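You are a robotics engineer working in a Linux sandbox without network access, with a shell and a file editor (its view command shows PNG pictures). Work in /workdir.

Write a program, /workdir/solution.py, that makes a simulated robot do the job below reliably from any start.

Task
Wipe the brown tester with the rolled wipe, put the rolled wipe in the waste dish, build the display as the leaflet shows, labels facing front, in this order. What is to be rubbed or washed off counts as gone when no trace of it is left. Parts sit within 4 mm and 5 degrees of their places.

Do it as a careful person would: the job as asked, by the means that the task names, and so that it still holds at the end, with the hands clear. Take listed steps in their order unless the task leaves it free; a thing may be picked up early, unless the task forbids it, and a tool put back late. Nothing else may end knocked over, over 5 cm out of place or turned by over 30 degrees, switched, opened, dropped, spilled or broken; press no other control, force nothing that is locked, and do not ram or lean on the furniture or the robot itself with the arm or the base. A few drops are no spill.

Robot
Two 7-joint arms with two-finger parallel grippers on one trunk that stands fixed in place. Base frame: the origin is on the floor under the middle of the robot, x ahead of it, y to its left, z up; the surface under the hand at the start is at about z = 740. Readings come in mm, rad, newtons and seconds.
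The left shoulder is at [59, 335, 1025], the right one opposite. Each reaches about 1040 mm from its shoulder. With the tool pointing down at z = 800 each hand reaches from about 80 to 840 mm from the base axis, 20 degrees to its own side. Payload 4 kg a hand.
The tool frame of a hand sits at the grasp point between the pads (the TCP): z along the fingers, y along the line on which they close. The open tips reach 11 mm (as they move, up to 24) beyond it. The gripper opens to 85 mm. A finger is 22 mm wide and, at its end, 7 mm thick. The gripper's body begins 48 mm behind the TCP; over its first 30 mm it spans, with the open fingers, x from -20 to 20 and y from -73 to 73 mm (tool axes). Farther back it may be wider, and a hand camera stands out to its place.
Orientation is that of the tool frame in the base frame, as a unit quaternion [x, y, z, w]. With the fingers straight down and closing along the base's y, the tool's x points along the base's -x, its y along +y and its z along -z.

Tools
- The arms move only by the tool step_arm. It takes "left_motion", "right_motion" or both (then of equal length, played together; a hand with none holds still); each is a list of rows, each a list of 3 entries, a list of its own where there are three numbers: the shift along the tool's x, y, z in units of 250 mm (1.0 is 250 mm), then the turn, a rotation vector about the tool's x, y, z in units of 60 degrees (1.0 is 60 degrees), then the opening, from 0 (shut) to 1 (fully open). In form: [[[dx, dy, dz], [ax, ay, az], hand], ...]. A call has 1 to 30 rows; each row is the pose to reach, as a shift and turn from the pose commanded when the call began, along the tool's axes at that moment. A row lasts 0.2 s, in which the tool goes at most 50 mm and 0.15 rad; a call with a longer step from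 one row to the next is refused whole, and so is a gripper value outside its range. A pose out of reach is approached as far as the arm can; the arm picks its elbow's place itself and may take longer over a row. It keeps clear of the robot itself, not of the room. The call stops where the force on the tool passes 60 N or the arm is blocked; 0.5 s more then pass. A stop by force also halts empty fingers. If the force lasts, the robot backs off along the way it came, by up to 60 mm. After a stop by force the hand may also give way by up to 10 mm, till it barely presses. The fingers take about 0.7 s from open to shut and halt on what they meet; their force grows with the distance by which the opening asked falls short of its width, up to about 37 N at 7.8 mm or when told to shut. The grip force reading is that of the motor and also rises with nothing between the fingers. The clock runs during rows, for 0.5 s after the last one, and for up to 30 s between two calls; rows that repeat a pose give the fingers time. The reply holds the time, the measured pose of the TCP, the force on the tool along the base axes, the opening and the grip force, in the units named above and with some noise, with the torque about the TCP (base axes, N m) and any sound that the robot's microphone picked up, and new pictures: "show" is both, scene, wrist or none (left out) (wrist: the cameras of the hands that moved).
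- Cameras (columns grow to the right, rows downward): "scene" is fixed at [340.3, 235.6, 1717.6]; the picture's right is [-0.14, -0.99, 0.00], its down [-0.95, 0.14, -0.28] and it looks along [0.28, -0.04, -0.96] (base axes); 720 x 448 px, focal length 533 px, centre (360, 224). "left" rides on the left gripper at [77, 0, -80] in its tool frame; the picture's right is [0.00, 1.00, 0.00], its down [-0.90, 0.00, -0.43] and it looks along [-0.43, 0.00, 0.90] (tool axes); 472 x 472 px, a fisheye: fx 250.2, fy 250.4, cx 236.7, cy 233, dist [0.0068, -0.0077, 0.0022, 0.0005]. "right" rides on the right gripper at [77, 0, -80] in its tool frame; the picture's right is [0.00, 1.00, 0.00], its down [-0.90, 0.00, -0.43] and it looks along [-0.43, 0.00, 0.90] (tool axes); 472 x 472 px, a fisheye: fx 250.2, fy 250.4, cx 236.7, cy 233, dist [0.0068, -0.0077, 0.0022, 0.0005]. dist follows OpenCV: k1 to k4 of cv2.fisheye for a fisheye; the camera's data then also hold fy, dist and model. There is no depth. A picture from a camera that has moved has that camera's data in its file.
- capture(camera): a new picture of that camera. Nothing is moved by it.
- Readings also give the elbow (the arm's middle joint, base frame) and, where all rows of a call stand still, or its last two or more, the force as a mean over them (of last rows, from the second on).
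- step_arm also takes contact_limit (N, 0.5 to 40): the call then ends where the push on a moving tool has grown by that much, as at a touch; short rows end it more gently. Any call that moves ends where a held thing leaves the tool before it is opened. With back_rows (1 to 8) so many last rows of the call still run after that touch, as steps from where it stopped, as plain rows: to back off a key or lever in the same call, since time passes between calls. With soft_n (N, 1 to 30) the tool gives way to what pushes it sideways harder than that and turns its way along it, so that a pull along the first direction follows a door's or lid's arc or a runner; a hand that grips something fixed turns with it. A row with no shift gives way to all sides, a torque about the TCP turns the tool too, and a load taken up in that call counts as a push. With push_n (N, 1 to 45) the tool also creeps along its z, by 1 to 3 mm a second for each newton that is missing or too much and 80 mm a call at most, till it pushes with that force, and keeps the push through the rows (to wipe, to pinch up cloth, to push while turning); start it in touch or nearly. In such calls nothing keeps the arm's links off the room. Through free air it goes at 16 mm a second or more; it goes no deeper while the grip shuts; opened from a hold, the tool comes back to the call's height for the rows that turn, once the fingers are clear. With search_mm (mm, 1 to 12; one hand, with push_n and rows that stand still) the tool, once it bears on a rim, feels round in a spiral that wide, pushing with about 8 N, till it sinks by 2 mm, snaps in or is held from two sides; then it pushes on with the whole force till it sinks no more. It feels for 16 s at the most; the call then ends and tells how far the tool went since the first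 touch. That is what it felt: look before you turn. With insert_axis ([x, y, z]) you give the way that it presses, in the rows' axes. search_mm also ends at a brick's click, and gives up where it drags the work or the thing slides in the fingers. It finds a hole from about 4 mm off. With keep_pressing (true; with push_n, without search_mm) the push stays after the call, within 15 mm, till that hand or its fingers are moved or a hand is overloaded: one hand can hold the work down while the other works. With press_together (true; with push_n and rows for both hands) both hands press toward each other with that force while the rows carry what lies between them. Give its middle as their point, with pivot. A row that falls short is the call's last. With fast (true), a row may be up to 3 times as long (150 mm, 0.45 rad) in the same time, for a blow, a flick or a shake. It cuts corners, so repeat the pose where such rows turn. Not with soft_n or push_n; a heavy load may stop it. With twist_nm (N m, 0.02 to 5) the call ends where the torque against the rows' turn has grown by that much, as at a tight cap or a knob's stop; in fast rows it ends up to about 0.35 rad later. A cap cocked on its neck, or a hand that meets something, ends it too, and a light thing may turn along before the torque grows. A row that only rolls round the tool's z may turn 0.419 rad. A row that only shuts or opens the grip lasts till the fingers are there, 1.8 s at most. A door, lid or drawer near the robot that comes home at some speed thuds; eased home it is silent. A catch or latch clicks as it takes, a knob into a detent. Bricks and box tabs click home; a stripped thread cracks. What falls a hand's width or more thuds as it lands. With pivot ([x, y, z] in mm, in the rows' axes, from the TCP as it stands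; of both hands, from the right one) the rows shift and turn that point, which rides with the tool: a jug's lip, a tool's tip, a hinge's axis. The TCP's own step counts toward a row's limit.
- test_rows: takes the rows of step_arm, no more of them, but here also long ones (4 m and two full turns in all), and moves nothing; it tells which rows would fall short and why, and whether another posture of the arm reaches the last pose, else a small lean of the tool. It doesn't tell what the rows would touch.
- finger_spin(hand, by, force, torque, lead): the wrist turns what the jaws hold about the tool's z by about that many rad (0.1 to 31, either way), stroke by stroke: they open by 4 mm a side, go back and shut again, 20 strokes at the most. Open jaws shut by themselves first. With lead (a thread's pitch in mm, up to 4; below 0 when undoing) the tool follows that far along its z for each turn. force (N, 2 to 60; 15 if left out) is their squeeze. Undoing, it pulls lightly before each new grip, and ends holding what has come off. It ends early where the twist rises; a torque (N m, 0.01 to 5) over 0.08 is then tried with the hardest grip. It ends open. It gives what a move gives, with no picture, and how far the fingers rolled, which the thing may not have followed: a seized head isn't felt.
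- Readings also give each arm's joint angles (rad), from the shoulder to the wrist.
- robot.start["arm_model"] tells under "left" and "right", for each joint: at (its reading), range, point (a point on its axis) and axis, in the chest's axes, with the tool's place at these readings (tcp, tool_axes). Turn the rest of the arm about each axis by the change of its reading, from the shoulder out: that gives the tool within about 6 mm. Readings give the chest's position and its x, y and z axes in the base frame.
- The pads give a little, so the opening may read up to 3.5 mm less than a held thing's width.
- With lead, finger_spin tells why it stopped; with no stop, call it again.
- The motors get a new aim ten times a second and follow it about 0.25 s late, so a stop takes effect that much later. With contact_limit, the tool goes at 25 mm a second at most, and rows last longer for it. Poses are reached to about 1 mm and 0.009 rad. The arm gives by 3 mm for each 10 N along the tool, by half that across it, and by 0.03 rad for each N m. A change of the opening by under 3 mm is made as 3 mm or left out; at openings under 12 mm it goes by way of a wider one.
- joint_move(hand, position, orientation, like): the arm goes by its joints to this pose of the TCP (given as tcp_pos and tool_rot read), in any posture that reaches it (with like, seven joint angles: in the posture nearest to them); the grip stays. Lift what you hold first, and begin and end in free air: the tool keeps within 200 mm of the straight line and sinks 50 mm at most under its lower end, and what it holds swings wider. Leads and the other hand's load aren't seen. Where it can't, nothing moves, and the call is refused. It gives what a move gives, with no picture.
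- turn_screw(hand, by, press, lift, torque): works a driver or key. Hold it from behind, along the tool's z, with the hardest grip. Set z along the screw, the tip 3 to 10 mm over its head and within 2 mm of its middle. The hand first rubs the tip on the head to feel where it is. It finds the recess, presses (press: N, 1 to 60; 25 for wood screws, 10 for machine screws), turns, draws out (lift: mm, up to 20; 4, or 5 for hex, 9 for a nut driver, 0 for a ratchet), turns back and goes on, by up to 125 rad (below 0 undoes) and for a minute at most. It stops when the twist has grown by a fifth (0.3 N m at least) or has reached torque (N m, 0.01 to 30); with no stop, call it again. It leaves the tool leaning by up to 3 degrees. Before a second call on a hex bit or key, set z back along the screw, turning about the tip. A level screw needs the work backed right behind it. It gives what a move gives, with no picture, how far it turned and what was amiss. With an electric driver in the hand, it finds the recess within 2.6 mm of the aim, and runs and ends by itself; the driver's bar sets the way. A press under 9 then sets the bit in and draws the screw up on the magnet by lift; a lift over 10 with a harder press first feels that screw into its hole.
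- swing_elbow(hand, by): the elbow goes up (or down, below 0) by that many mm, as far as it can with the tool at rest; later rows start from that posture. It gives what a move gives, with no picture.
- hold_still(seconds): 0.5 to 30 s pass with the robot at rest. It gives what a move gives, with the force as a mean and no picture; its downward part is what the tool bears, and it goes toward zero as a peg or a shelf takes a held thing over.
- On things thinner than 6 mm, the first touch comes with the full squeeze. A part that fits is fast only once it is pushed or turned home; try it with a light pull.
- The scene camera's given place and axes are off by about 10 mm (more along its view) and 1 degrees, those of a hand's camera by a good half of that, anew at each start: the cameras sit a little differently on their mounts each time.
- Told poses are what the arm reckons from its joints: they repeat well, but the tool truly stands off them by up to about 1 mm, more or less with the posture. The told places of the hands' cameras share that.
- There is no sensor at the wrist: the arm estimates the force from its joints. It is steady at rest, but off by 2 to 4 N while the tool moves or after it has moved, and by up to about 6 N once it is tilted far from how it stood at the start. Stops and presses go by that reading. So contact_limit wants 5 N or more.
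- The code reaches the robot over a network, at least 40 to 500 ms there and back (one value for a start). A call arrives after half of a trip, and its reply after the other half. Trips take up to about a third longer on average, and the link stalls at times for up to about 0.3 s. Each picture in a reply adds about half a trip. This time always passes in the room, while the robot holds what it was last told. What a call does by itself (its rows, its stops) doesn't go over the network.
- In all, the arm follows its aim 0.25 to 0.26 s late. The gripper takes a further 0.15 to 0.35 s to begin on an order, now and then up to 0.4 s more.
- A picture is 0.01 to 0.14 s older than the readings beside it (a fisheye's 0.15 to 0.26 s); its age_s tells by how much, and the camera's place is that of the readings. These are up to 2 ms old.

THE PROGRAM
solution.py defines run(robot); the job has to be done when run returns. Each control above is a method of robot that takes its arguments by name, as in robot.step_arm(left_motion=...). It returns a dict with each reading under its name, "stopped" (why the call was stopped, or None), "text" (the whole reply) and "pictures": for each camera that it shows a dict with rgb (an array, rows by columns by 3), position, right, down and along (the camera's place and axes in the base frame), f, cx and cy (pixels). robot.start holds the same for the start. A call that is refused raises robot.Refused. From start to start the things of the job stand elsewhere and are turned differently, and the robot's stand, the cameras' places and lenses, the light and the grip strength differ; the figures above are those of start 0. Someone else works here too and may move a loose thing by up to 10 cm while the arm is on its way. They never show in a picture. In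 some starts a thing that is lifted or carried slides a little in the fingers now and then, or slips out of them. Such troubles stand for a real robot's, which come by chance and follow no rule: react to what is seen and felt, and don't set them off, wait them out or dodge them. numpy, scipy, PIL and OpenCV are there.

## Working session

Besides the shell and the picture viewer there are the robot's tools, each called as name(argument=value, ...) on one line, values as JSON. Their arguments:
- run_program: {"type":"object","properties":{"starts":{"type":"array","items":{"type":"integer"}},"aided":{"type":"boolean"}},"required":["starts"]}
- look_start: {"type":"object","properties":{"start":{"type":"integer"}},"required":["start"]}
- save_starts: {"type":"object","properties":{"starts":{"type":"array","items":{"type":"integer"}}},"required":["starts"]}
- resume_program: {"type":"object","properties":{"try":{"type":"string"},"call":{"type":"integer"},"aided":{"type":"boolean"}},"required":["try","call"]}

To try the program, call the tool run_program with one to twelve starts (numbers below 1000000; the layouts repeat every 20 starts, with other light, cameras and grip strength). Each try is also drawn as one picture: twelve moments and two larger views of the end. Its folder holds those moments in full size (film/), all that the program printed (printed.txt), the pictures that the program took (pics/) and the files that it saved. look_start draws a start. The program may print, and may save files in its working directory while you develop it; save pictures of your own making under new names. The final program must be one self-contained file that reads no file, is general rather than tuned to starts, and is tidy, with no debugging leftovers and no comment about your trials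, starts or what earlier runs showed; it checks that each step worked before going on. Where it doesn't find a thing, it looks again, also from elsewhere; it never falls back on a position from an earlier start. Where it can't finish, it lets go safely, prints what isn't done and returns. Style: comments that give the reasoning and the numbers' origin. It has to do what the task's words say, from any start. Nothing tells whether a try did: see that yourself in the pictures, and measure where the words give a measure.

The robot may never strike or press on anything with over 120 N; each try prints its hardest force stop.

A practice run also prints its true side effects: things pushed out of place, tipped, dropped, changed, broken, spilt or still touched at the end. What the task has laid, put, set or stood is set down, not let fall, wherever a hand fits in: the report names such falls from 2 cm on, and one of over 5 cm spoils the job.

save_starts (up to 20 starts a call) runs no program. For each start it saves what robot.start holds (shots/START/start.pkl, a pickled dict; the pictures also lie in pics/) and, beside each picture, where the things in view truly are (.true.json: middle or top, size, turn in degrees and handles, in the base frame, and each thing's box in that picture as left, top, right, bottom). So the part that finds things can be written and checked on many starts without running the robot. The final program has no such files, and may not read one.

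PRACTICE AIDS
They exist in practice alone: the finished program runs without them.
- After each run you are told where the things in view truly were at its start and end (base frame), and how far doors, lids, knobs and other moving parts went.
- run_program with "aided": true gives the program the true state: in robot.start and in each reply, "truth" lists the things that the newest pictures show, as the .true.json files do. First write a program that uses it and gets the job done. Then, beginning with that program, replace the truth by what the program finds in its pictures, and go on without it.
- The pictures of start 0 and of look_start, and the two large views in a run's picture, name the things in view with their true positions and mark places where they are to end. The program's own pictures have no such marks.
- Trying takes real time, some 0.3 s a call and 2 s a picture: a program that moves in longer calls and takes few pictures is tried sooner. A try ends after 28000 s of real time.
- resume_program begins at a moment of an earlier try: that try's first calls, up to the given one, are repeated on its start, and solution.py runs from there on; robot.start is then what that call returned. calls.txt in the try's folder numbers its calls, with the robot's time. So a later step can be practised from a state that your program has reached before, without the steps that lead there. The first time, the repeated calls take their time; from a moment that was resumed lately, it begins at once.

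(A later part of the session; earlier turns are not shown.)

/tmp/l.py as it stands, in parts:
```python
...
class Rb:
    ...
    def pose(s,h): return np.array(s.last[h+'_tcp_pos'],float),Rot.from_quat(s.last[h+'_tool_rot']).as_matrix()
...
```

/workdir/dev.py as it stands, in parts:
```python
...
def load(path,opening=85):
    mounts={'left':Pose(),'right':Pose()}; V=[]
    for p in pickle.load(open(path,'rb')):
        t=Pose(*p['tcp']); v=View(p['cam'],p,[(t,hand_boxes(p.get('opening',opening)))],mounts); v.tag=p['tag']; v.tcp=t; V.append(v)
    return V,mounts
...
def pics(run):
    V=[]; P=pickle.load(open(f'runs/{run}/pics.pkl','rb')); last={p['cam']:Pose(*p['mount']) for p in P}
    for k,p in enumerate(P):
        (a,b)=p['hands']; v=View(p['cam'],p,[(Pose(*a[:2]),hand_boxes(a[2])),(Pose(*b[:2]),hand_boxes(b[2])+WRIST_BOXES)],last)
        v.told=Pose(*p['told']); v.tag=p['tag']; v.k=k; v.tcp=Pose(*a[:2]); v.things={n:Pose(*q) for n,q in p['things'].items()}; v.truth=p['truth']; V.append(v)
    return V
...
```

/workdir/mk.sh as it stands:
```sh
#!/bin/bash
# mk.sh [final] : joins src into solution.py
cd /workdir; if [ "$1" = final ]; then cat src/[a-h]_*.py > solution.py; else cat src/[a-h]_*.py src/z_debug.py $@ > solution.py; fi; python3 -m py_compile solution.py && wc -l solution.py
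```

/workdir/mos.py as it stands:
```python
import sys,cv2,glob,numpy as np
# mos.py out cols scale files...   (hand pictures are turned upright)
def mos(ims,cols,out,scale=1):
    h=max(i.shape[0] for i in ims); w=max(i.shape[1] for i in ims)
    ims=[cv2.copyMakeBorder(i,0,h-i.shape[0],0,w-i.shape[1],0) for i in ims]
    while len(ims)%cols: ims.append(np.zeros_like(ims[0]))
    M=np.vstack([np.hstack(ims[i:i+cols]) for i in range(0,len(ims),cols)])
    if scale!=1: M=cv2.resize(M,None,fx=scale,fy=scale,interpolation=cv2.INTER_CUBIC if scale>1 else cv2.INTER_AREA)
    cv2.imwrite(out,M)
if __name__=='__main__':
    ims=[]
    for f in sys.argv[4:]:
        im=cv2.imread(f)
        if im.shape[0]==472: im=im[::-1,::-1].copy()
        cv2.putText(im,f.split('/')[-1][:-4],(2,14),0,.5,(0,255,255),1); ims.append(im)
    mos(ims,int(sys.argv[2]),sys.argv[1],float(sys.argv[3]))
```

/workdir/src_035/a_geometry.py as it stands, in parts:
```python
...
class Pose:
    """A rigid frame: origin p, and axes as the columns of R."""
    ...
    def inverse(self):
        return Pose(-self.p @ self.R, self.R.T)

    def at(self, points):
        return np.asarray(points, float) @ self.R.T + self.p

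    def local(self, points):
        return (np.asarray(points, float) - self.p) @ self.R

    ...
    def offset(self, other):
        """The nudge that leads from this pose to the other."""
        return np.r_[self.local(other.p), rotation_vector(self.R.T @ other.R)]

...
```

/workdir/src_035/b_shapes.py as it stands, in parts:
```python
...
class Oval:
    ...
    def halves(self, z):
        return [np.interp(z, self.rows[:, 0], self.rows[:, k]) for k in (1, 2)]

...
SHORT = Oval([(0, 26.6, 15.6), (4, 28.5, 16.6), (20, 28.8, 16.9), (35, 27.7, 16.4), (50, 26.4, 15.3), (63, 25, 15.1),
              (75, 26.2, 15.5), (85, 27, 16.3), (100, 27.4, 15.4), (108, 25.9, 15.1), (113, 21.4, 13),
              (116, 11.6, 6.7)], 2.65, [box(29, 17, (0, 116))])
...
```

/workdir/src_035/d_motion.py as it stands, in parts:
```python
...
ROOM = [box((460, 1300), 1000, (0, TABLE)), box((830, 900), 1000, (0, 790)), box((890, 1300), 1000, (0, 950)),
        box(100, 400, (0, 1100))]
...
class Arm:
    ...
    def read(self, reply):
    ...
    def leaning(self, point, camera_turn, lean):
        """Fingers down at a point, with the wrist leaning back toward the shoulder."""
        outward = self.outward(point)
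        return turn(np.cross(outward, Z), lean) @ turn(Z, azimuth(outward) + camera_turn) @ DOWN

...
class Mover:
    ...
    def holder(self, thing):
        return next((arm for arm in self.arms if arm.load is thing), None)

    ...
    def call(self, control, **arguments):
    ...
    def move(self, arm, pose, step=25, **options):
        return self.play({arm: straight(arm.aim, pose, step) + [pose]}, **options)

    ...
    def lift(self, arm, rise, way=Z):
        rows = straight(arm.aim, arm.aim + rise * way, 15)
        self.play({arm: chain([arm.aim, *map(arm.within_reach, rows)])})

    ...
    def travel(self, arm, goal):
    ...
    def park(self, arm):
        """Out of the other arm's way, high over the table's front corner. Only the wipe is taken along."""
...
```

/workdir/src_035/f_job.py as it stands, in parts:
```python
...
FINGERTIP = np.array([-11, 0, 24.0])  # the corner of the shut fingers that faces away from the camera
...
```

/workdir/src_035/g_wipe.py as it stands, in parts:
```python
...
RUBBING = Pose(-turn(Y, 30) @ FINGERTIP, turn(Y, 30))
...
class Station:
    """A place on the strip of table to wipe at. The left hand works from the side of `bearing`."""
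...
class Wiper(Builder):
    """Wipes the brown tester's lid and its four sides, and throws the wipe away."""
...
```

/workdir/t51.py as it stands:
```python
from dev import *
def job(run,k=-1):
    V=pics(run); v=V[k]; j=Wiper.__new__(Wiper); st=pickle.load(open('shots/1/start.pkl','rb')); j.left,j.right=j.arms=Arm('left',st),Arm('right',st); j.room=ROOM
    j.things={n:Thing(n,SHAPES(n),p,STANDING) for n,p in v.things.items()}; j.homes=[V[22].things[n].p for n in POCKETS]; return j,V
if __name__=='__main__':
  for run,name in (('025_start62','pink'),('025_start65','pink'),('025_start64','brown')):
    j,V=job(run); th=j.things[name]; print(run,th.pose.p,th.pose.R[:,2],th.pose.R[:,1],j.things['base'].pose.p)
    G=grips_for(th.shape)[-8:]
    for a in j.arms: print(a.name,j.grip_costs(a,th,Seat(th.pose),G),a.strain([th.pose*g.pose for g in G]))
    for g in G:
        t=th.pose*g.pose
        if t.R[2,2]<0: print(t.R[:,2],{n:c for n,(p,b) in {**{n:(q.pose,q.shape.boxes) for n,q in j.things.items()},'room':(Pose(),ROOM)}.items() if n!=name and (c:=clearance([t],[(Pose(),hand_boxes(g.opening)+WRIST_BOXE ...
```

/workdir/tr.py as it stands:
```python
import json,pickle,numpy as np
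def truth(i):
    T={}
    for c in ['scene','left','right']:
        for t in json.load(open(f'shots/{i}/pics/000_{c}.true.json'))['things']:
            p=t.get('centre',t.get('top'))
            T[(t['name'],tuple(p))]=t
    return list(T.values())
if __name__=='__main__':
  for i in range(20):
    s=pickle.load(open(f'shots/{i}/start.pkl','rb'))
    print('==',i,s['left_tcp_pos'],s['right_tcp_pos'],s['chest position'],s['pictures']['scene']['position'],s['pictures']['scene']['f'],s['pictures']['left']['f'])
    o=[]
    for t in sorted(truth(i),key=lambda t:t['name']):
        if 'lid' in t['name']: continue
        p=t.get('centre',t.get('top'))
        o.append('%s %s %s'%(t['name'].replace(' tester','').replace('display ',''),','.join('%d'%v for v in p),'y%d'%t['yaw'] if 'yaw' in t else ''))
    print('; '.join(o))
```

View /workdir/v/a.png

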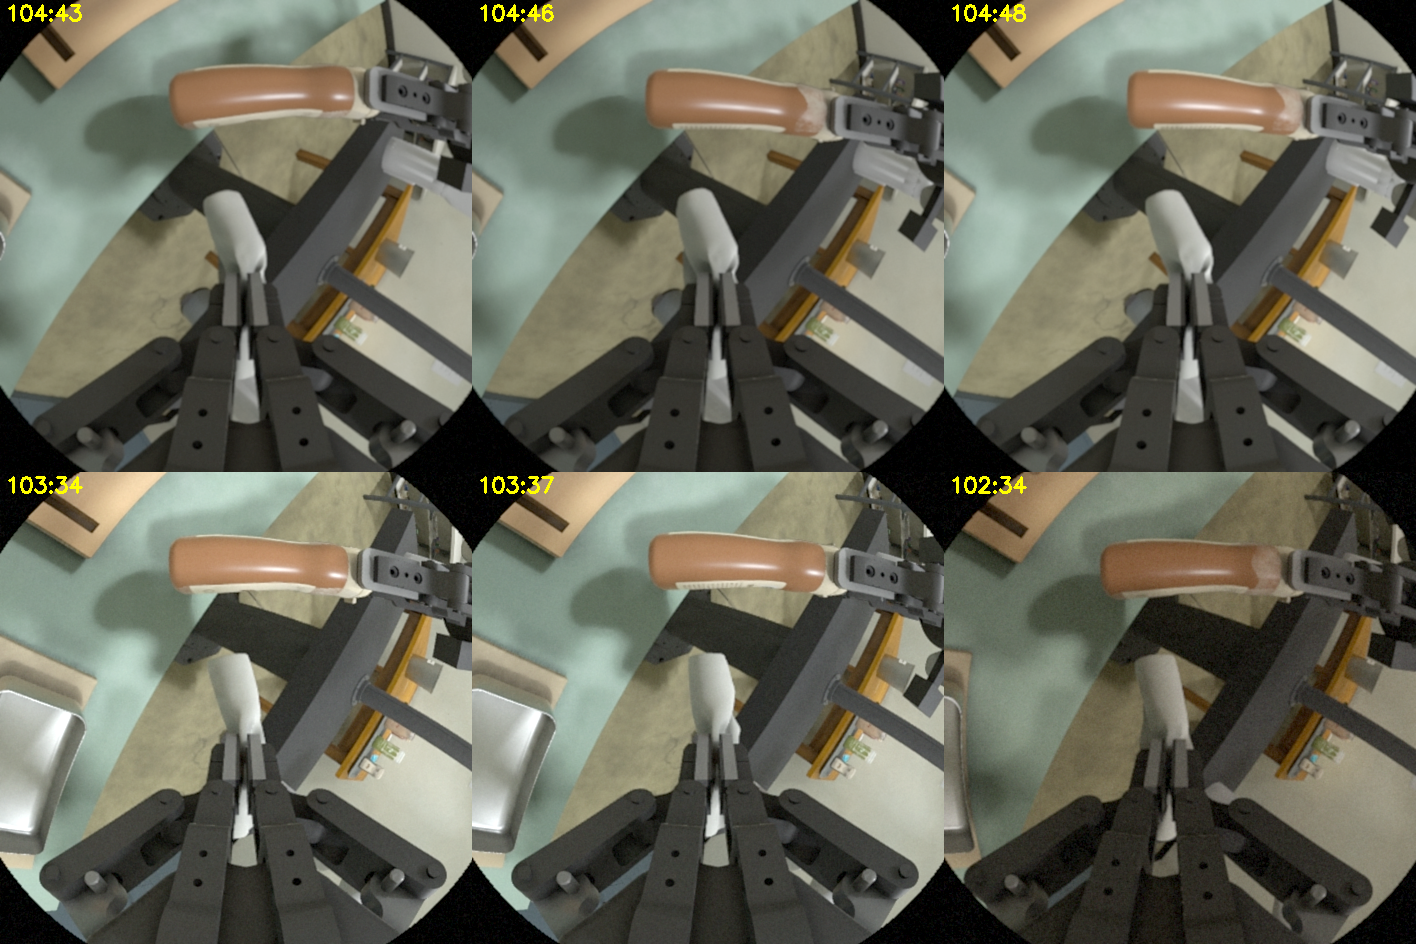

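```bash
cd /workdir; cat > t68.py <<'E'
from dev import *
for a in sys.argv[1:]:
    run,ks=a.split(':'); P=pickle.load(open(f'runs/{run}/pics.pkl','rb'))
    for k in map(int,ks.split(',')):
        p=P[k]; T={t['name']:t for t in p['truth']}; b=T['brown tester']; l=T.get("brown tester's flip lid")
        fit=Pose(*p['fit']); R=Pose(*p['hands'][1][:2]); L=Pose(*p['hands'][0][:2])
        inward=(L*RUBBING.inverse()).R
        if k==int(ks.split(',')[0]): print({q:v for q,v in b.items() if q!='box'})
        c,t=np.array(b['centre']),np.array(l['centre'])
        print(run,k,'true-fit centre',(c-fit.at((0,0,53)))@inward,'lid',(t-fit.at((0,0,110)))@inward,'| true lid in R tool',R.local(t),'centre',R.local(c),'gap %.1f'%p['hands'][1][2])
E
python3 t68.py 035_start104:41,42,43,44,45,46,47,48,49 035_start103:32,33,34,35,36,37,38,40 035_start102:33,34,35
```

```text
{'name': 'brown tester', 'centre': [486.0, 65.0, 809.0], 'size': [59.0, 34.0, 105.0], 'yaw': -39.0, 'tilt': 47, 'foot_top_z': [757.0, 862.0]}
035_start104 41 true-fit centre [ 0.51 -1.18  0.96] lid [-0.71 -0.79  0.08] | true lid in R tool [ 0.16 -0.25  7.26] centre [-2.56  0.54 64.65] gap 54.7
035_start104 42 true-fit centre [ 0.54 -0.9   0.53] lid [-0.46 -0.79  0.07] | true lid in R tool [-0.41 -0.38  7.56] centre [-2.6  -0.65 64.6 ] gap 54.7
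035_start104 43 true-fit centre [ 1.12 -0.32  1.78] lid [-0.23 -0.97 -0.47] | true lid in R tool [ 0.32 -0.76  6.92] centre [-4.76  1.86 63.01] gap 54.4
035_start104 44 true-fit centre [ 0.5  -1.01  1.07] lid [-0.42 -0.42 -0.57] | true lid in R tool [-0.09 -0.07  6.02] centre [-1.29  2.48 63.54] gap 54.4
035_start104 45 true-fit centre [-0.81 -0.61 -1.11] lid [-0.04 -0.61 -0.54] | true lid in R tool [-0.61  0.44  6.78] centre [-4.87  3.01 63.57] gap 54.4
035_start104 46 true-fit centre [-0.92 -0.68 -0.97] lid [ 0.23 -0.52 -0.18] | true lid in R tool [-0.86  0.33  6.46] centre [-4.42  3.86 63.43] gap 54.4
035_start104 47 true-fit centre [ 0.39 -1.03  0.87] lid [ 0.4  -0.8   0.18] | true lid in R tool [-0.88  0.09  6.66] centre [-4.18  3.42 63.65] gap 54.4
035_start104 48 true-fit centre [-0.2  -0.51  0.91] lid [-0.05 -0.27  0.85] | true lid in R tool [-0.48  0.    5.98] centre [-3.27  3.92 63.01] gap 54.4
035_start104 49 true-fit centre [0.39 0.02 0.33] lid [ 0.83 -1.01 -0.42] | true lid in R tool [-1.79 -0.59  6.76] centre [-0.71  3.3  62.66] gap 54.4
{'name': 'brown tester', 'centre': [479.0, 92.0, 811.0], 'size': [59.0, 34.0, 105.0], 'yaw': -53.0, 'tilt': 50, 'foot_top_z': [760.0, 862.0]}
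035_start103 32 true-fit centre [ 1.16 -0.52  2.01] lid [-0.63 -0.71 -0.04] | true lid in R tool [-1.1  -0.4   7.36] centre [-0.4  -0.43 64.09] gap 54.8
035_start103 33 true-fit centre [ 0.27 -3.15 -0.08] lid [-1.52 -2.68 -0.27] | true lid in R tool [-1.39 -0.73  7.36] centre [-0.49  0.18 64.84] gap 54.8
035_start103 34 true-fit centre [-0.39 -2.81 -0.45] lid [-1.26 -2.44 -0.47] | true lid in R tool [-0.74 -0.45  7.52] centre [-0.69 -0.48 64.88] gap 54.8
035_start103 35 true-fit centre [ 0.93 -1.04  1.72] lid [-0.78 -0.62 -0.17] | true lid in R tool [-0.31 -0.43  7.47] centre [-0.14 -0.46 64.84] gap 54.8
035_start103 36 true-fit centre [-2.35  1.43 -4.45] lid [-2.89  1.8  -4.11] | true lid in R tool [-0.8   0.3   7.27] centre [-0.79  0.38 64.63] gap 54.8
035_start103 37 true-fit centre [-2.64  1.62 -4.37] lid [-2.77  2.11 -4.42] | true lid in R tool [-0.92  0.53  6.85] centre [-0.35  0.5  64.34] gap 54.8
035_start103 38 true-fit centre [-10.92   3.22  -9.2 ] lid [-10.59   3.27  -7.14] | true lid in R tool [-0.81  0.54  7.37] centre [-0.45  0.41 64.32] gap 54.8
035_start103 40 true-fit centre [-10.94   3.07  -9.28] lid [-10.38   2.58  -8.12] | true lid in R tool [-1.13  0.02  7.75] centre [-0.13  0.38 64.18] gap 54.8
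{'name': 'brown tester', 'centre': [478.0, 91.0, 812.0], 'size': [59.0, 34.0, 105.0], 'yaw': -152.0, 'tilt': 50, 'foot_top_z': [753.0, 871.0]}
035_start102 33 true-fit centre [ 1.29 -0.75  1.78] lid [-0.61 -0.9   0.67] | true lid in R tool [ 0.05 -0.02  6.24] centre [-0.54  0.75 63.06] gap 54.8
035_start102 34 true-fit centre [ 0.37 -1.13  0.81] lid [-0.47 -0.83  1.8 ] | true lid in R tool [-0.28  0.74  6.11] centre [-0.93  0.31 63.38] gap 54.8
035_start102 35 true-fit centre [ 0.39 -0.95  0.68] lid [ 0.1  -0.55  1.15] | true lid in R tool [0.43 0.35 5.87] centre [-0.84  0.8  63.23] gap 54.8
```

```bash
cd /workdir; cat mkres.py; cat src/y_res.txt | cut -c1-200 | tail -30
```

```text
# embeds the states before logged falls, for resume_program
import t60,re
from t51 import *
C={}
for a in sys.argv[1:]:
    run,name,call=a.split(':'); call=int(call); name=name.replace('_',' '); P=pickle.load(open(f'runs/{run}/pics.pkl','rb')); p=next(p for p in P if p['n']>call)
    t=float([l for l in open(f'runs/{run}/calls.txt') if l.startswith('%d '%call)][0].split()[1])
    bias=[float(x) for x in re.search(r'SURVEY bias \[(.*?)\]',open(f'runs/{run}/log.txt').read()).group(1).split()]
    L=lambda q:[np.round(q[0],3).tolist(),rotation_vector(q[1]).round(5).tolist()]
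    C[t]=dict(name=name,bias=bias,things={n:L(q) for n,q in p['things'].items()},mounts={q['cam']:L(q['mount']) for q in P},homes=[P[18]['things'][n][0].tolist() for n in POCKETS],
      colours={n:np.round(t60.colours(run,n),1).tolist() for n in SEATS})
open('src/y_res.txt','w').write('''
_CASES = %r
def _run0(robot):
    c = _CASES[min(_CASES, key=lambda t: abs(t - robot.start["time"]))]; job = Wiper(robot); P = lambda q: Pose(q[0], spin(q[1]))
    job.right.bias += c["bias"]; job.right.aim += job.right.bias; job.right.pose += job.right.bias; job.homes = list(map(np.array, c["homes"]))
    job.mounts.update({h: P(q) for h, q in c["mounts"].items()})
    for n, q in c["things"].items():
        sh = {'base':BASE,'header':HEADER,'rail':RAIL,'dish':DISH,'wipe':WIPE}.get(n) or (CHEEK if 'cheek' in n else TALL if n in TINTS[TALL] else SHORT)
        job.things[n] = t = Thing(n, sh, P(q), SLOTTED if isinstance(sh, Plate) else STANDING); t.colours = np.array(c["colours"].get(n, 0))
    job.things["base"].least_support = 0
    for a in job.arms: a.opening = min(a.gap, 85)
    try:
        job.insist(job.recover, Moved(job.things[c["name"]])); job.insist(job.install, c["name"]); c["name"] == "pink" and job.insist(job.install, "teal")
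    except Trouble as e: print("Stopped", e)
    job.let_go(); print(job.doubts)
'''%C)

_CASES = {350.1: {'name': 'pink', 'bias': [0.9, -1.2, 0.0], 'things': {'base': [[625.122, 19.702, 740.0], [-0.0, -0.0, -1.57177]], 'header': [[677.908, 19.363, 839.213], [0.00298, -0.00384, -1.57167]]
def _run0(robot):
    c = _CASES[min(_CASES, key=lambda t: abs(t - robot.start["time"]))]; job = Wiper(robot); P = lambda q: Pose(q[0], spin(q[1]))
    job.right.bias += c["bias"]; job.right.aim += job.right.bias; job.right.pose += job.right.bias; job.homes = list(map(np.array, c["homes"]))
    job.mounts.update({h: P(q) for h, q in c["mounts"].items()})
    for n, q in c["things"].items():
        sh = {'base':BASE,'header':HEADER,'rail':RAIL,'dish':DISH,'wipe':WIPE}.get(n) or (CHEEK if 'cheek' in n else TALL if n in TINTS[TALL] else SHORT)
        job.things[n] = t = Thing(n, sh, P(q), SLOTTED if isinstance(sh, Plate) else STANDING); t.colours = np.array(c["colours"].get(n, 0))
    job.things["base"].least_support = 0
    for a in job.arms: a.opening = min(a.gap, 85)
    try:
        job.insist(job.recover, Moved(job.things[c["name"]])); job.insist(job.install, c["name"]); c["name"] == "pink" and job.insist(job.install, "teal")
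    except Trouble as e: print("Stopped", e)
    job.let_go(); print(job.doubts)
```

```bash
cd /workdir; cat > t69.py <<'E'
import re,glob,numpy as np,sys
np.set_printoptions(precision=1,suppress=True)
for d in sorted(glob.glob('runs/02[3-6]_*')+glob.glob('runs/035_*')):
    try: L=[l for l in open(d+'/log.txt') if 'TRUTH' not in l and ' FIT' not in l]
    except: continue
    for i,l in enumerate(L):
        if 'rub_side' in l and 'L30' in l and 'R30' in l:
            F=lambda s:[np.array(list(map(float,x.split()))) for x in re.findall(r'F\[(.*?)\]',s)]
            depth=[x for x in L[i-4:i] if 'TOUCH depth' in x]; chk=[x for x in L[i:i+9] if 'CHECK' in x or 'EXC' in x]
            if not depth or not chk: continue
            free=F(L[i-6])[0]; n=np.array([.38,.5,.77]); o=re.findall(r' o([\d.]+)',l)
            print(d[5:],depth[0].split()[-1],'top %.1f low %.1f roll %.1f %.1f R %.1f'%(*[(F(L[k])[0]-free)@n for k in (i-2,i-1,i,i+1)],F(L[i+1])[1]@n),o,chk[0].split()[-1])
E
python3 t69.py
```

```text
026_start72 -2.4 top 0.5 low 4.9 roll 1.6 1.9 R -2.3 ['3.6', '54.8'] True
026_start72 -0.9 top 0.8 low 3.8 roll 0.1 -0.1 R 0.1 ['3.6', '54.4'] False
026_start72 0.8 top 6.5 low 5.6 roll 3.4 5.0 R -4.8 ['3.6', '54.4'] True
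026_start74 -3.3 top 2.1 low 3.3 roll 1.7 2.3 R -0.5 ['3.6', '54.8'] True
026_start74 -2.0 top 1.7 low 3.3 roll 1.8 1.7 R 0.4 ['3.6', '54.8'] True
026_start75 -3.6 top 1.4 low 2.6 roll 0.4 0.8 R -2.1 ['3.6', '54.8'] True
026_start75 -1.9 top 1.4 low 1.7 roll 0.7 0.4 R 1.9 ['3.6', '54.8'] True
026_start77 -2.2 top 2.9 low 2.7 roll 2.2 0.9 R -4.5 ['3.5', '54.8'] True
026_start77 -0.6 top 2.2 low 3.8 roll 0.3 0.8 R -4.2 ['3.5', '54.8'] True
026_start78 -2.0 top 3.0 low 5.0 roll 2.0 3.1 R -1.8 ['3.6', '54.7'] True
026_start78 -1.5 top 2.7 low 3.9 roll 2.9 2.9 R -1.6 ['3.6', '54.7'] True
026_start79 -2.6 top 1.2 low 3.9 roll 2.3 1.1 R -2.3 ['3.6', '54.7'] True
026_start79 -1.2 top 1.7 low 5.3 roll 2.5 4.2 R -2.2 ['3.6', '54.7'] True
035_start102 -2.7 top 0.7 low 1.8 roll -0.5 -1.1 R -3.5 ['3.7', '54.8'] False
035_start102 -2.6 top 2.0 low 1.2 roll 1.7 0.9 R -3.5 ['3.7', '54.8'] True
035_start102 -1.1 top 0.5 low 3.1 roll 1.1 0.9 R -1.9 ['3.7', '54.8'] True
035_start103 -3.2 top 2.0 low 3.4 roll -0.0 0.6 R -2.1 ['3.5', '54.8'] True
035_start103 -0.2 top 2.5 low 3.6 roll 2.5 3.8 R -3.2 ['3.5', '54.8'] True
035_start104 -2.5 top 5.5 low 4.3 roll 2.6 3.9 R -5.5 ['3.6', '54.4'] fingers
035_start104 -2.1 top -0.3 low 2.6 roll -0.9 0.1 R -2.6 ['3.2', '54.4'] True
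035_start104 -0.1 top -0.6 low 3.4 roll -0.2 0.4 R -2.1 ['3.2', '54.4'] False
035_start104 0.8 top -1.2 low 2.3 roll 0.3 0.5 R -2.0 ['3.2', '54.4'] False
035_start104 3.0 top -0.9 low 6.1 roll -1.5 -1.1 R -3.1 ['3.2', '54.4'] False
035_start105 -2.2 top 1.9 low 2.4 roll 0.3 0.7 R -3.7 ['3.6', '54.8'] True
035_start105 -0.3 top 0.3 low 2.0 roll 1.2 1.5 R -3.3 ['3.6', '54.8'] True
035_start106 -1.7 top -0.3 low 3.0 roll 1.7 2.2 R -2.4 ['3.9', '54.9'] True
035_start106 -0.3 top 1.7 low 3.3 roll 0.5 1.9 R -3.6 ['3.9', '54.9'] True
035_start107 -2.7 top 1.3 low 2.3 roll 1.3 0.8 R -1.1 ['4.1', '54.7'] True
035_start107 -0.9 top 1.6 low 3.3 roll 2.1 2.5 R 1.3 ['4.1', '54.5'] True
```

```bash
cd /workdir; grep -h "STAND_AT\|SURVEY" runs/035_start104/log.txt | cut -c1-90; cat > t70.py <<'E'
from dev import *
def go(run,k,y,b,spin,Rp,Lp):
    P=pickle.load(open(f'runs/{run}/pics.pkl','rb')); p=P[k]; st=Station(y,b); fit=Pose(*p['fit']); R=Pose(*p['hands'][1][:2]); hold=R.inverse()*fit
    h=st.holder(spin,hold); print('holder',h.p,'seen',Rp,'R at pic',R.p, 'turn',np.degrees(h.offset(R)[3:]))
    tester=Pose(Rp,h.R)*hold; L=Pose(Lp,(Pose((0,0,0),st.inward)*RUBBING).R)
    print(' tip in tester',tester.local(L.at(FINGERTIP)),'half',SHORT.halves(86), 'tip in R tool',Pose(Rp,h.R).local(L.at(FINGERTIP)))
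go('035_start104',47,100,59,90,(446.6,20.7,832.6),(489.7,69.1,855.1))
go('035_start104',45,100,59,90,(447.9,25.4,834.5),(491.4,72.5,858.1))
go('035_start104',42,100,59,-90,(462.5,18.2,835.5),(501,66,858.7))
E
python3 t70.py
```

```text
 119.1 #43 SURVEY bias [-0.8 -0.8  0. ] base(624.5 20.0 740.0 y-90.0 t0.0) header(754.4 33
 178.3 #64 STAND_AT_STATION (507.0 100.0 740.0 y-31.0 t0.0)
 268.8 #98 STAND_AT_STATION (507.0 100.0 740.0 y-31.0 t0.0)
 369.5 #142 STAND_AT_STATION (507.0 100.0 740.0 y-31.0 t0.0)
holder [451.57  25.51 830.72] seen (446.6, 20.7, 832.6) R at pic [447.73  23.11 853.4 ] turn [0.52 0.6  0.23]
 tip in tester [30.59 -1.74 79.33] half [np.float64(27.026666666666667), np.float64(16.240000000000002)] tip in R tool [-2.13 33.11 34.32]
holder [452.52  28.37 834.13] seen (447.9, 25.4, 834.5) R at pic [459.63  22.71 848.1 ] turn [-0.33  0.18  0.37]
 tip in tester [32.77 -1.76 82.13] half [np.float64(27.026666666666667), np.float64(16.240000000000002)] tip in R tool [-3.07 33.58 32.92]
holder [463.92  19.01 833.12] seen (462.5, 18.2, 835.5) R at pic [461.13  23.61 852.5 ] turn [ 0.14 -0.03 -0.01]
 tip in tester [-30.35   0.6   84.46] half [np.float64(27.026666666666667), np.float64(16.240000000000002)] tip in R tool [ -1.15 -31.07  31.66]
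```

```bash
cd /workdir; cat > src/y_exp.txt <<'E'
def _run0(robot):
    j = Wiper(robot); L, R = j.arms; j.room = ROOM[1:]
    for a, y in ((L, 230), (R, -20)):
        j.park(a)
    for a, y in ((L, 260), (R, 60)):
        a.opening = 0; p = np.array([505., y, 900]); j.travel(a, Pose(p, a.leaning(p, 60 * a.side, 0))); j.move(a, a.aim + -120 * Z)
    def rep(s):
        j.call("hold_still", seconds=1); print(s, R.pose.p, R.force, "aim", R.aim.p)
    rep("free"); j.move(R, R.aim + -25 * Z, 3, contact_limit=7); rep("touch"); j.move(R, R.aim + -4 * Z); rep("press")
    print(j.move(L, L.aim + -25 * Z, 3, contact_limit=7)); rep("left touched")
    j.move(R, R.aim + 30 * Z); rep("lifted"); j.lift(L, 30)
E
./mk.sh src/y_exp.txt
```

```text
2156 solution.py
```

run_program(starts=[1], aided=true)

```text
start 1: the program ran to its end; ended at 61 s after 20 calls; force stops 0; side effects: none; picture: runs/036_start1/film.png
truly, at the start (base frame, mm): rolled wipe middle [506.0, -200.0, 757.0], its own corners [[500.0, -148.0, 764.0], [498.0, -168.0, 761.0], [514.0, -170.0, 750.0], [514.0, -145.0, 752.0]], 11% lying open; brown tester middle [549.0, -64.0, 801.0], turned -93.0 degrees; display dish top [531.0, 456.0, 752.0], turned -83.0 degrees; side cheek middle [669.0, 549.0, 810.0], turned -83.0 degrees; side cheek middle [633.0, 454.0, 810.0], turned -83.0 degrees; header card middle [721.0, 510.0, 805.0], turned -83.0 degrees; front rail middle [581.0, 492.0, 764.0], turned -83.0 degrees; pink tester middle [700.0, -219.0, 816.0], turned -95.0 degrees; teal tester middle [697.0, -40.0, 816.0], turned 93.0 degrees; orange tester middle [674.0, -136.0, 816.0], turned -81.0 degrees; grey tester middle [600.0, -221.0, 801.0], turned -76.0 degrees;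 grey tester's flip lid middle [599.0, -221.0, 858.0], turned to -0.0 degrees (shut 0.0, open 150.0); brown tester's flip lid middle [549.0, -64.0, 858.0], turned to -0.0 degrees (shut 0.0, open 150.0); orange tester's flip lid middle [673.0, -136.0, 887.0], turned to -0.0 degrees (shut 0.0, open 150.0); pink tester's flip lid middle [699.0, -219.0, 887.0], turned to -0.0 degrees (shut 0.0, open 150.0); teal tester's flip lid middle [697.0, -40.0, 887.0], turned to -0.0 degrees (shut 0.0, open 150.0)
truly, at the end (base frame, mm): rolled wipe middle [506.0, -200.0, 757.0], its own corners [[500.0, -148.0, 764.0], [498.0, -168.0, 761.0], [514.0, -170.0, 750.0], [514.0, -145.0, 752.0]], 11% lying open; brown tester middle [549.0, -64.0, 801.0], turned -93.0 degrees; display dish top [531.0, 456.0, 752.0], turned -83.0 degrees; side cheek middle [669.0, 549.0, 810.0], turned -83.0 degrees; side cheek middle [633.0, 454.0, 810.0], turned -83.0 degrees; header card middle [721.0, 510.0, 805.0], turned -83.0 degrees; front rail middle [581.0, 492.0, 764.0], turned -83.0 degrees; pink tester middle [700.0, -219.0, 816.0], turned -95.0 degrees; teal tester middle [697.0, -40.0, 816.0], turned 93.0 degrees; orange tester middle [674.0, -136.0, 816.0], turned -81.0 degrees; grey tester middle [600.0, -221.0, 801.0], turned -76.0 degrees; brown tester's flip lid middle [549.0, -64.0, 858.0], turned to -0.0 degrees (shut 0.0, open 150.0); display base middle [625.0, 170.0, 763.0], turned -90.0 degrees; waste dish middle [531.0, 456.0, 762.0], turned -83.0 degrees; parts board middle [599.0, -141.0, 744.0], turned -86.0 degrees; teal tester's flip lid middle [697.0, -40.0, 887.0], turned to -0.0 degrees (shut 0.0, open 150.0)
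truly, parts that move: grey tester's flip lid turns from 0 (shut) to 150 (open) degrees: -0 at the start, -0 to -0 on the way, -0 at the end; brown tester's flip lid turns from 0 (shut) to 150 (open) degrees: -0 at the start, -0 to -0 on the way, -0 at the end; orange tester's flip lid turns from 0 (shut) to 150 (open) degrees: -0 at the start, -0 to -0 on the way, -0 at the end; pink tester's flip lid turns from 0 (shut) to 150 (open) degrees: -0 at the start, -0 to -0 on the way, -0 at the end; teal tester's flip lid turns from 0 (shut) to 150 (open) degrees: -0 at the start, -0 to -0 on the way, -0 at the end
free [504.7  60.  780.4] [-1.1 -0.2 -0.2] aim [505.  60. 780.]
touch [505.1  59.7 764. ] [-0.4 -0.7 -0.5] aim [505.   59.5 764. ]
press [505.2  59.7 764. ] [-2.  -2.5  6. ] aim [505.   59.5 760. ]
True
left touched [505.2  59.7 764. ] [-0.1 -0.7 -0.7] aim [505.   59.5 760. ]
lifted [505.8  59.6 793.9] [ 0.4 -0.3 -1.3] aim [505.   59.5 790. ]
```

```bash
cd /workdir; cat > t71.py <<'E'
import re,glob
n=0
for d in sorted(glob.glob('runs/0[2-3]*_start*')):
    try: L=open(d+'/log.txt').read().split('\n')
    except: continue
    n+=1
    for i,l in enumerate(L):
        if 'DROPPED' in l and not any('INJECT' in x for x in L[max(0,i-6):i+1]):
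            name=l.split()[3]; tr=[x for x in L[i:i+25] if 'TRUTH '+name in x]; pre=[x for x in L[max(0,i-25):i] if 'TRUTH '+name in x]
            print(d[5:],name,l.split()[4] if name not in('first','second') else l.split()[5],re.sub(r'array|[()\[\]]| +',' ',l[l.index('['):]).replace('  ','')[:62],'|',tr[0][tr[0].index('->'):] if tr else '')
print(n)
E
python3 t71.py | cut -c1-170
```

```text
020_start11 grey install/place/travel/play  451.6, 520.6, 1012.8, 651.1, -267.7, 1089.1  | -> [-743.0, -308.0, 18.0] -80.0 tilt 89
021_start22 brown carry/place/travel/play 510.3, 115.8, 824.3,507.3, 19.5, 884.1  | -> [688.0, -402.0, 17.0] -56.0 tilt 91
021_start36 brown carry/pick/move/play  450.3, 519.9, 1010. ,610.6, -86.8, 886.7  | -> [609.0, -82.0, 801.0] -74.0 tilt 2
021_start36 brown carry/place/travel/play  450.3, 519.3, 1009.1,610.1, -89. , 889. | -> [611.0, -112.0, 801.0] -82.0 tilt 0
022_start25 brown carry/pick/move/play 624.3, 9.1, 886.6, 449.7, -520.4, 1010.3  | -> [624.0, 2.0, 801.0] -89.0 tilt 0
023_start52 brown carry/place/travel/play  453.7, 520.9, 1009.2, 590.2, -167.3, 885. | -> [642.0, -218.0, 765.0] -149.0 tilt 91
025_start61 first carry/place/travel/play 586.1, 293.8, 977.4, 450.2, -520.1, 1010.3  | 
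025_start66 second carry/place/travel/play 653.1, 129. , 893. , 451. , -520.5, 1010.7  | 
026_start72 orange carry/place/travel/play  450.2, 519.9, 1010. , 623.8, -123.7, 1050.6  | 
026_start72 orange carry/pick/move/play 645.9, 133.9, 966.9, 449.8, -520.1, 1009.7  | 
033_start84 brown carry/place/travel/play  452.4, 520.3, 1011. , 564.1, -130.4, 932.4  | -> [346.0, -158.0, 17.0] 15.0 tilt 91
034_start101 pink carry/pick/move/play  451.1, 520. , 1009.6, 691.8, -219.3, 918.9  | 
034_start89 brown carry/place/travel/play 545.1, -59.5, 928.7, 450.5, -519.5, 1009.9  | -> [451.0, -94.0, 755.0] -110.0 tilt 93
034_start91 brown carry/pick/move/play  449.7, 519.9, 1010.7, 597.9, -154.5, 888.3  | -> [600.0, -153.0, 828.0] -90.0 tilt 0
034_start98 rail carry/pick/move/play 617.9, 369.7, 836.5, 443.9, -519.4, 1012.6  | 
034_start99 pink carry/place/travel/play  449.5, 519.8, 1010.2, 730.9, -349.8, 993.6  | -> [734.0, -350.0, 816.0] -105.0 tilt 0
035_start103 grey carry/place/travel/play  451.5, 521. , 1010.9, 560.6, -219.4, 928. | -> [-115.0, -424.0, 17.0] -60.0 tilt 91
82
```

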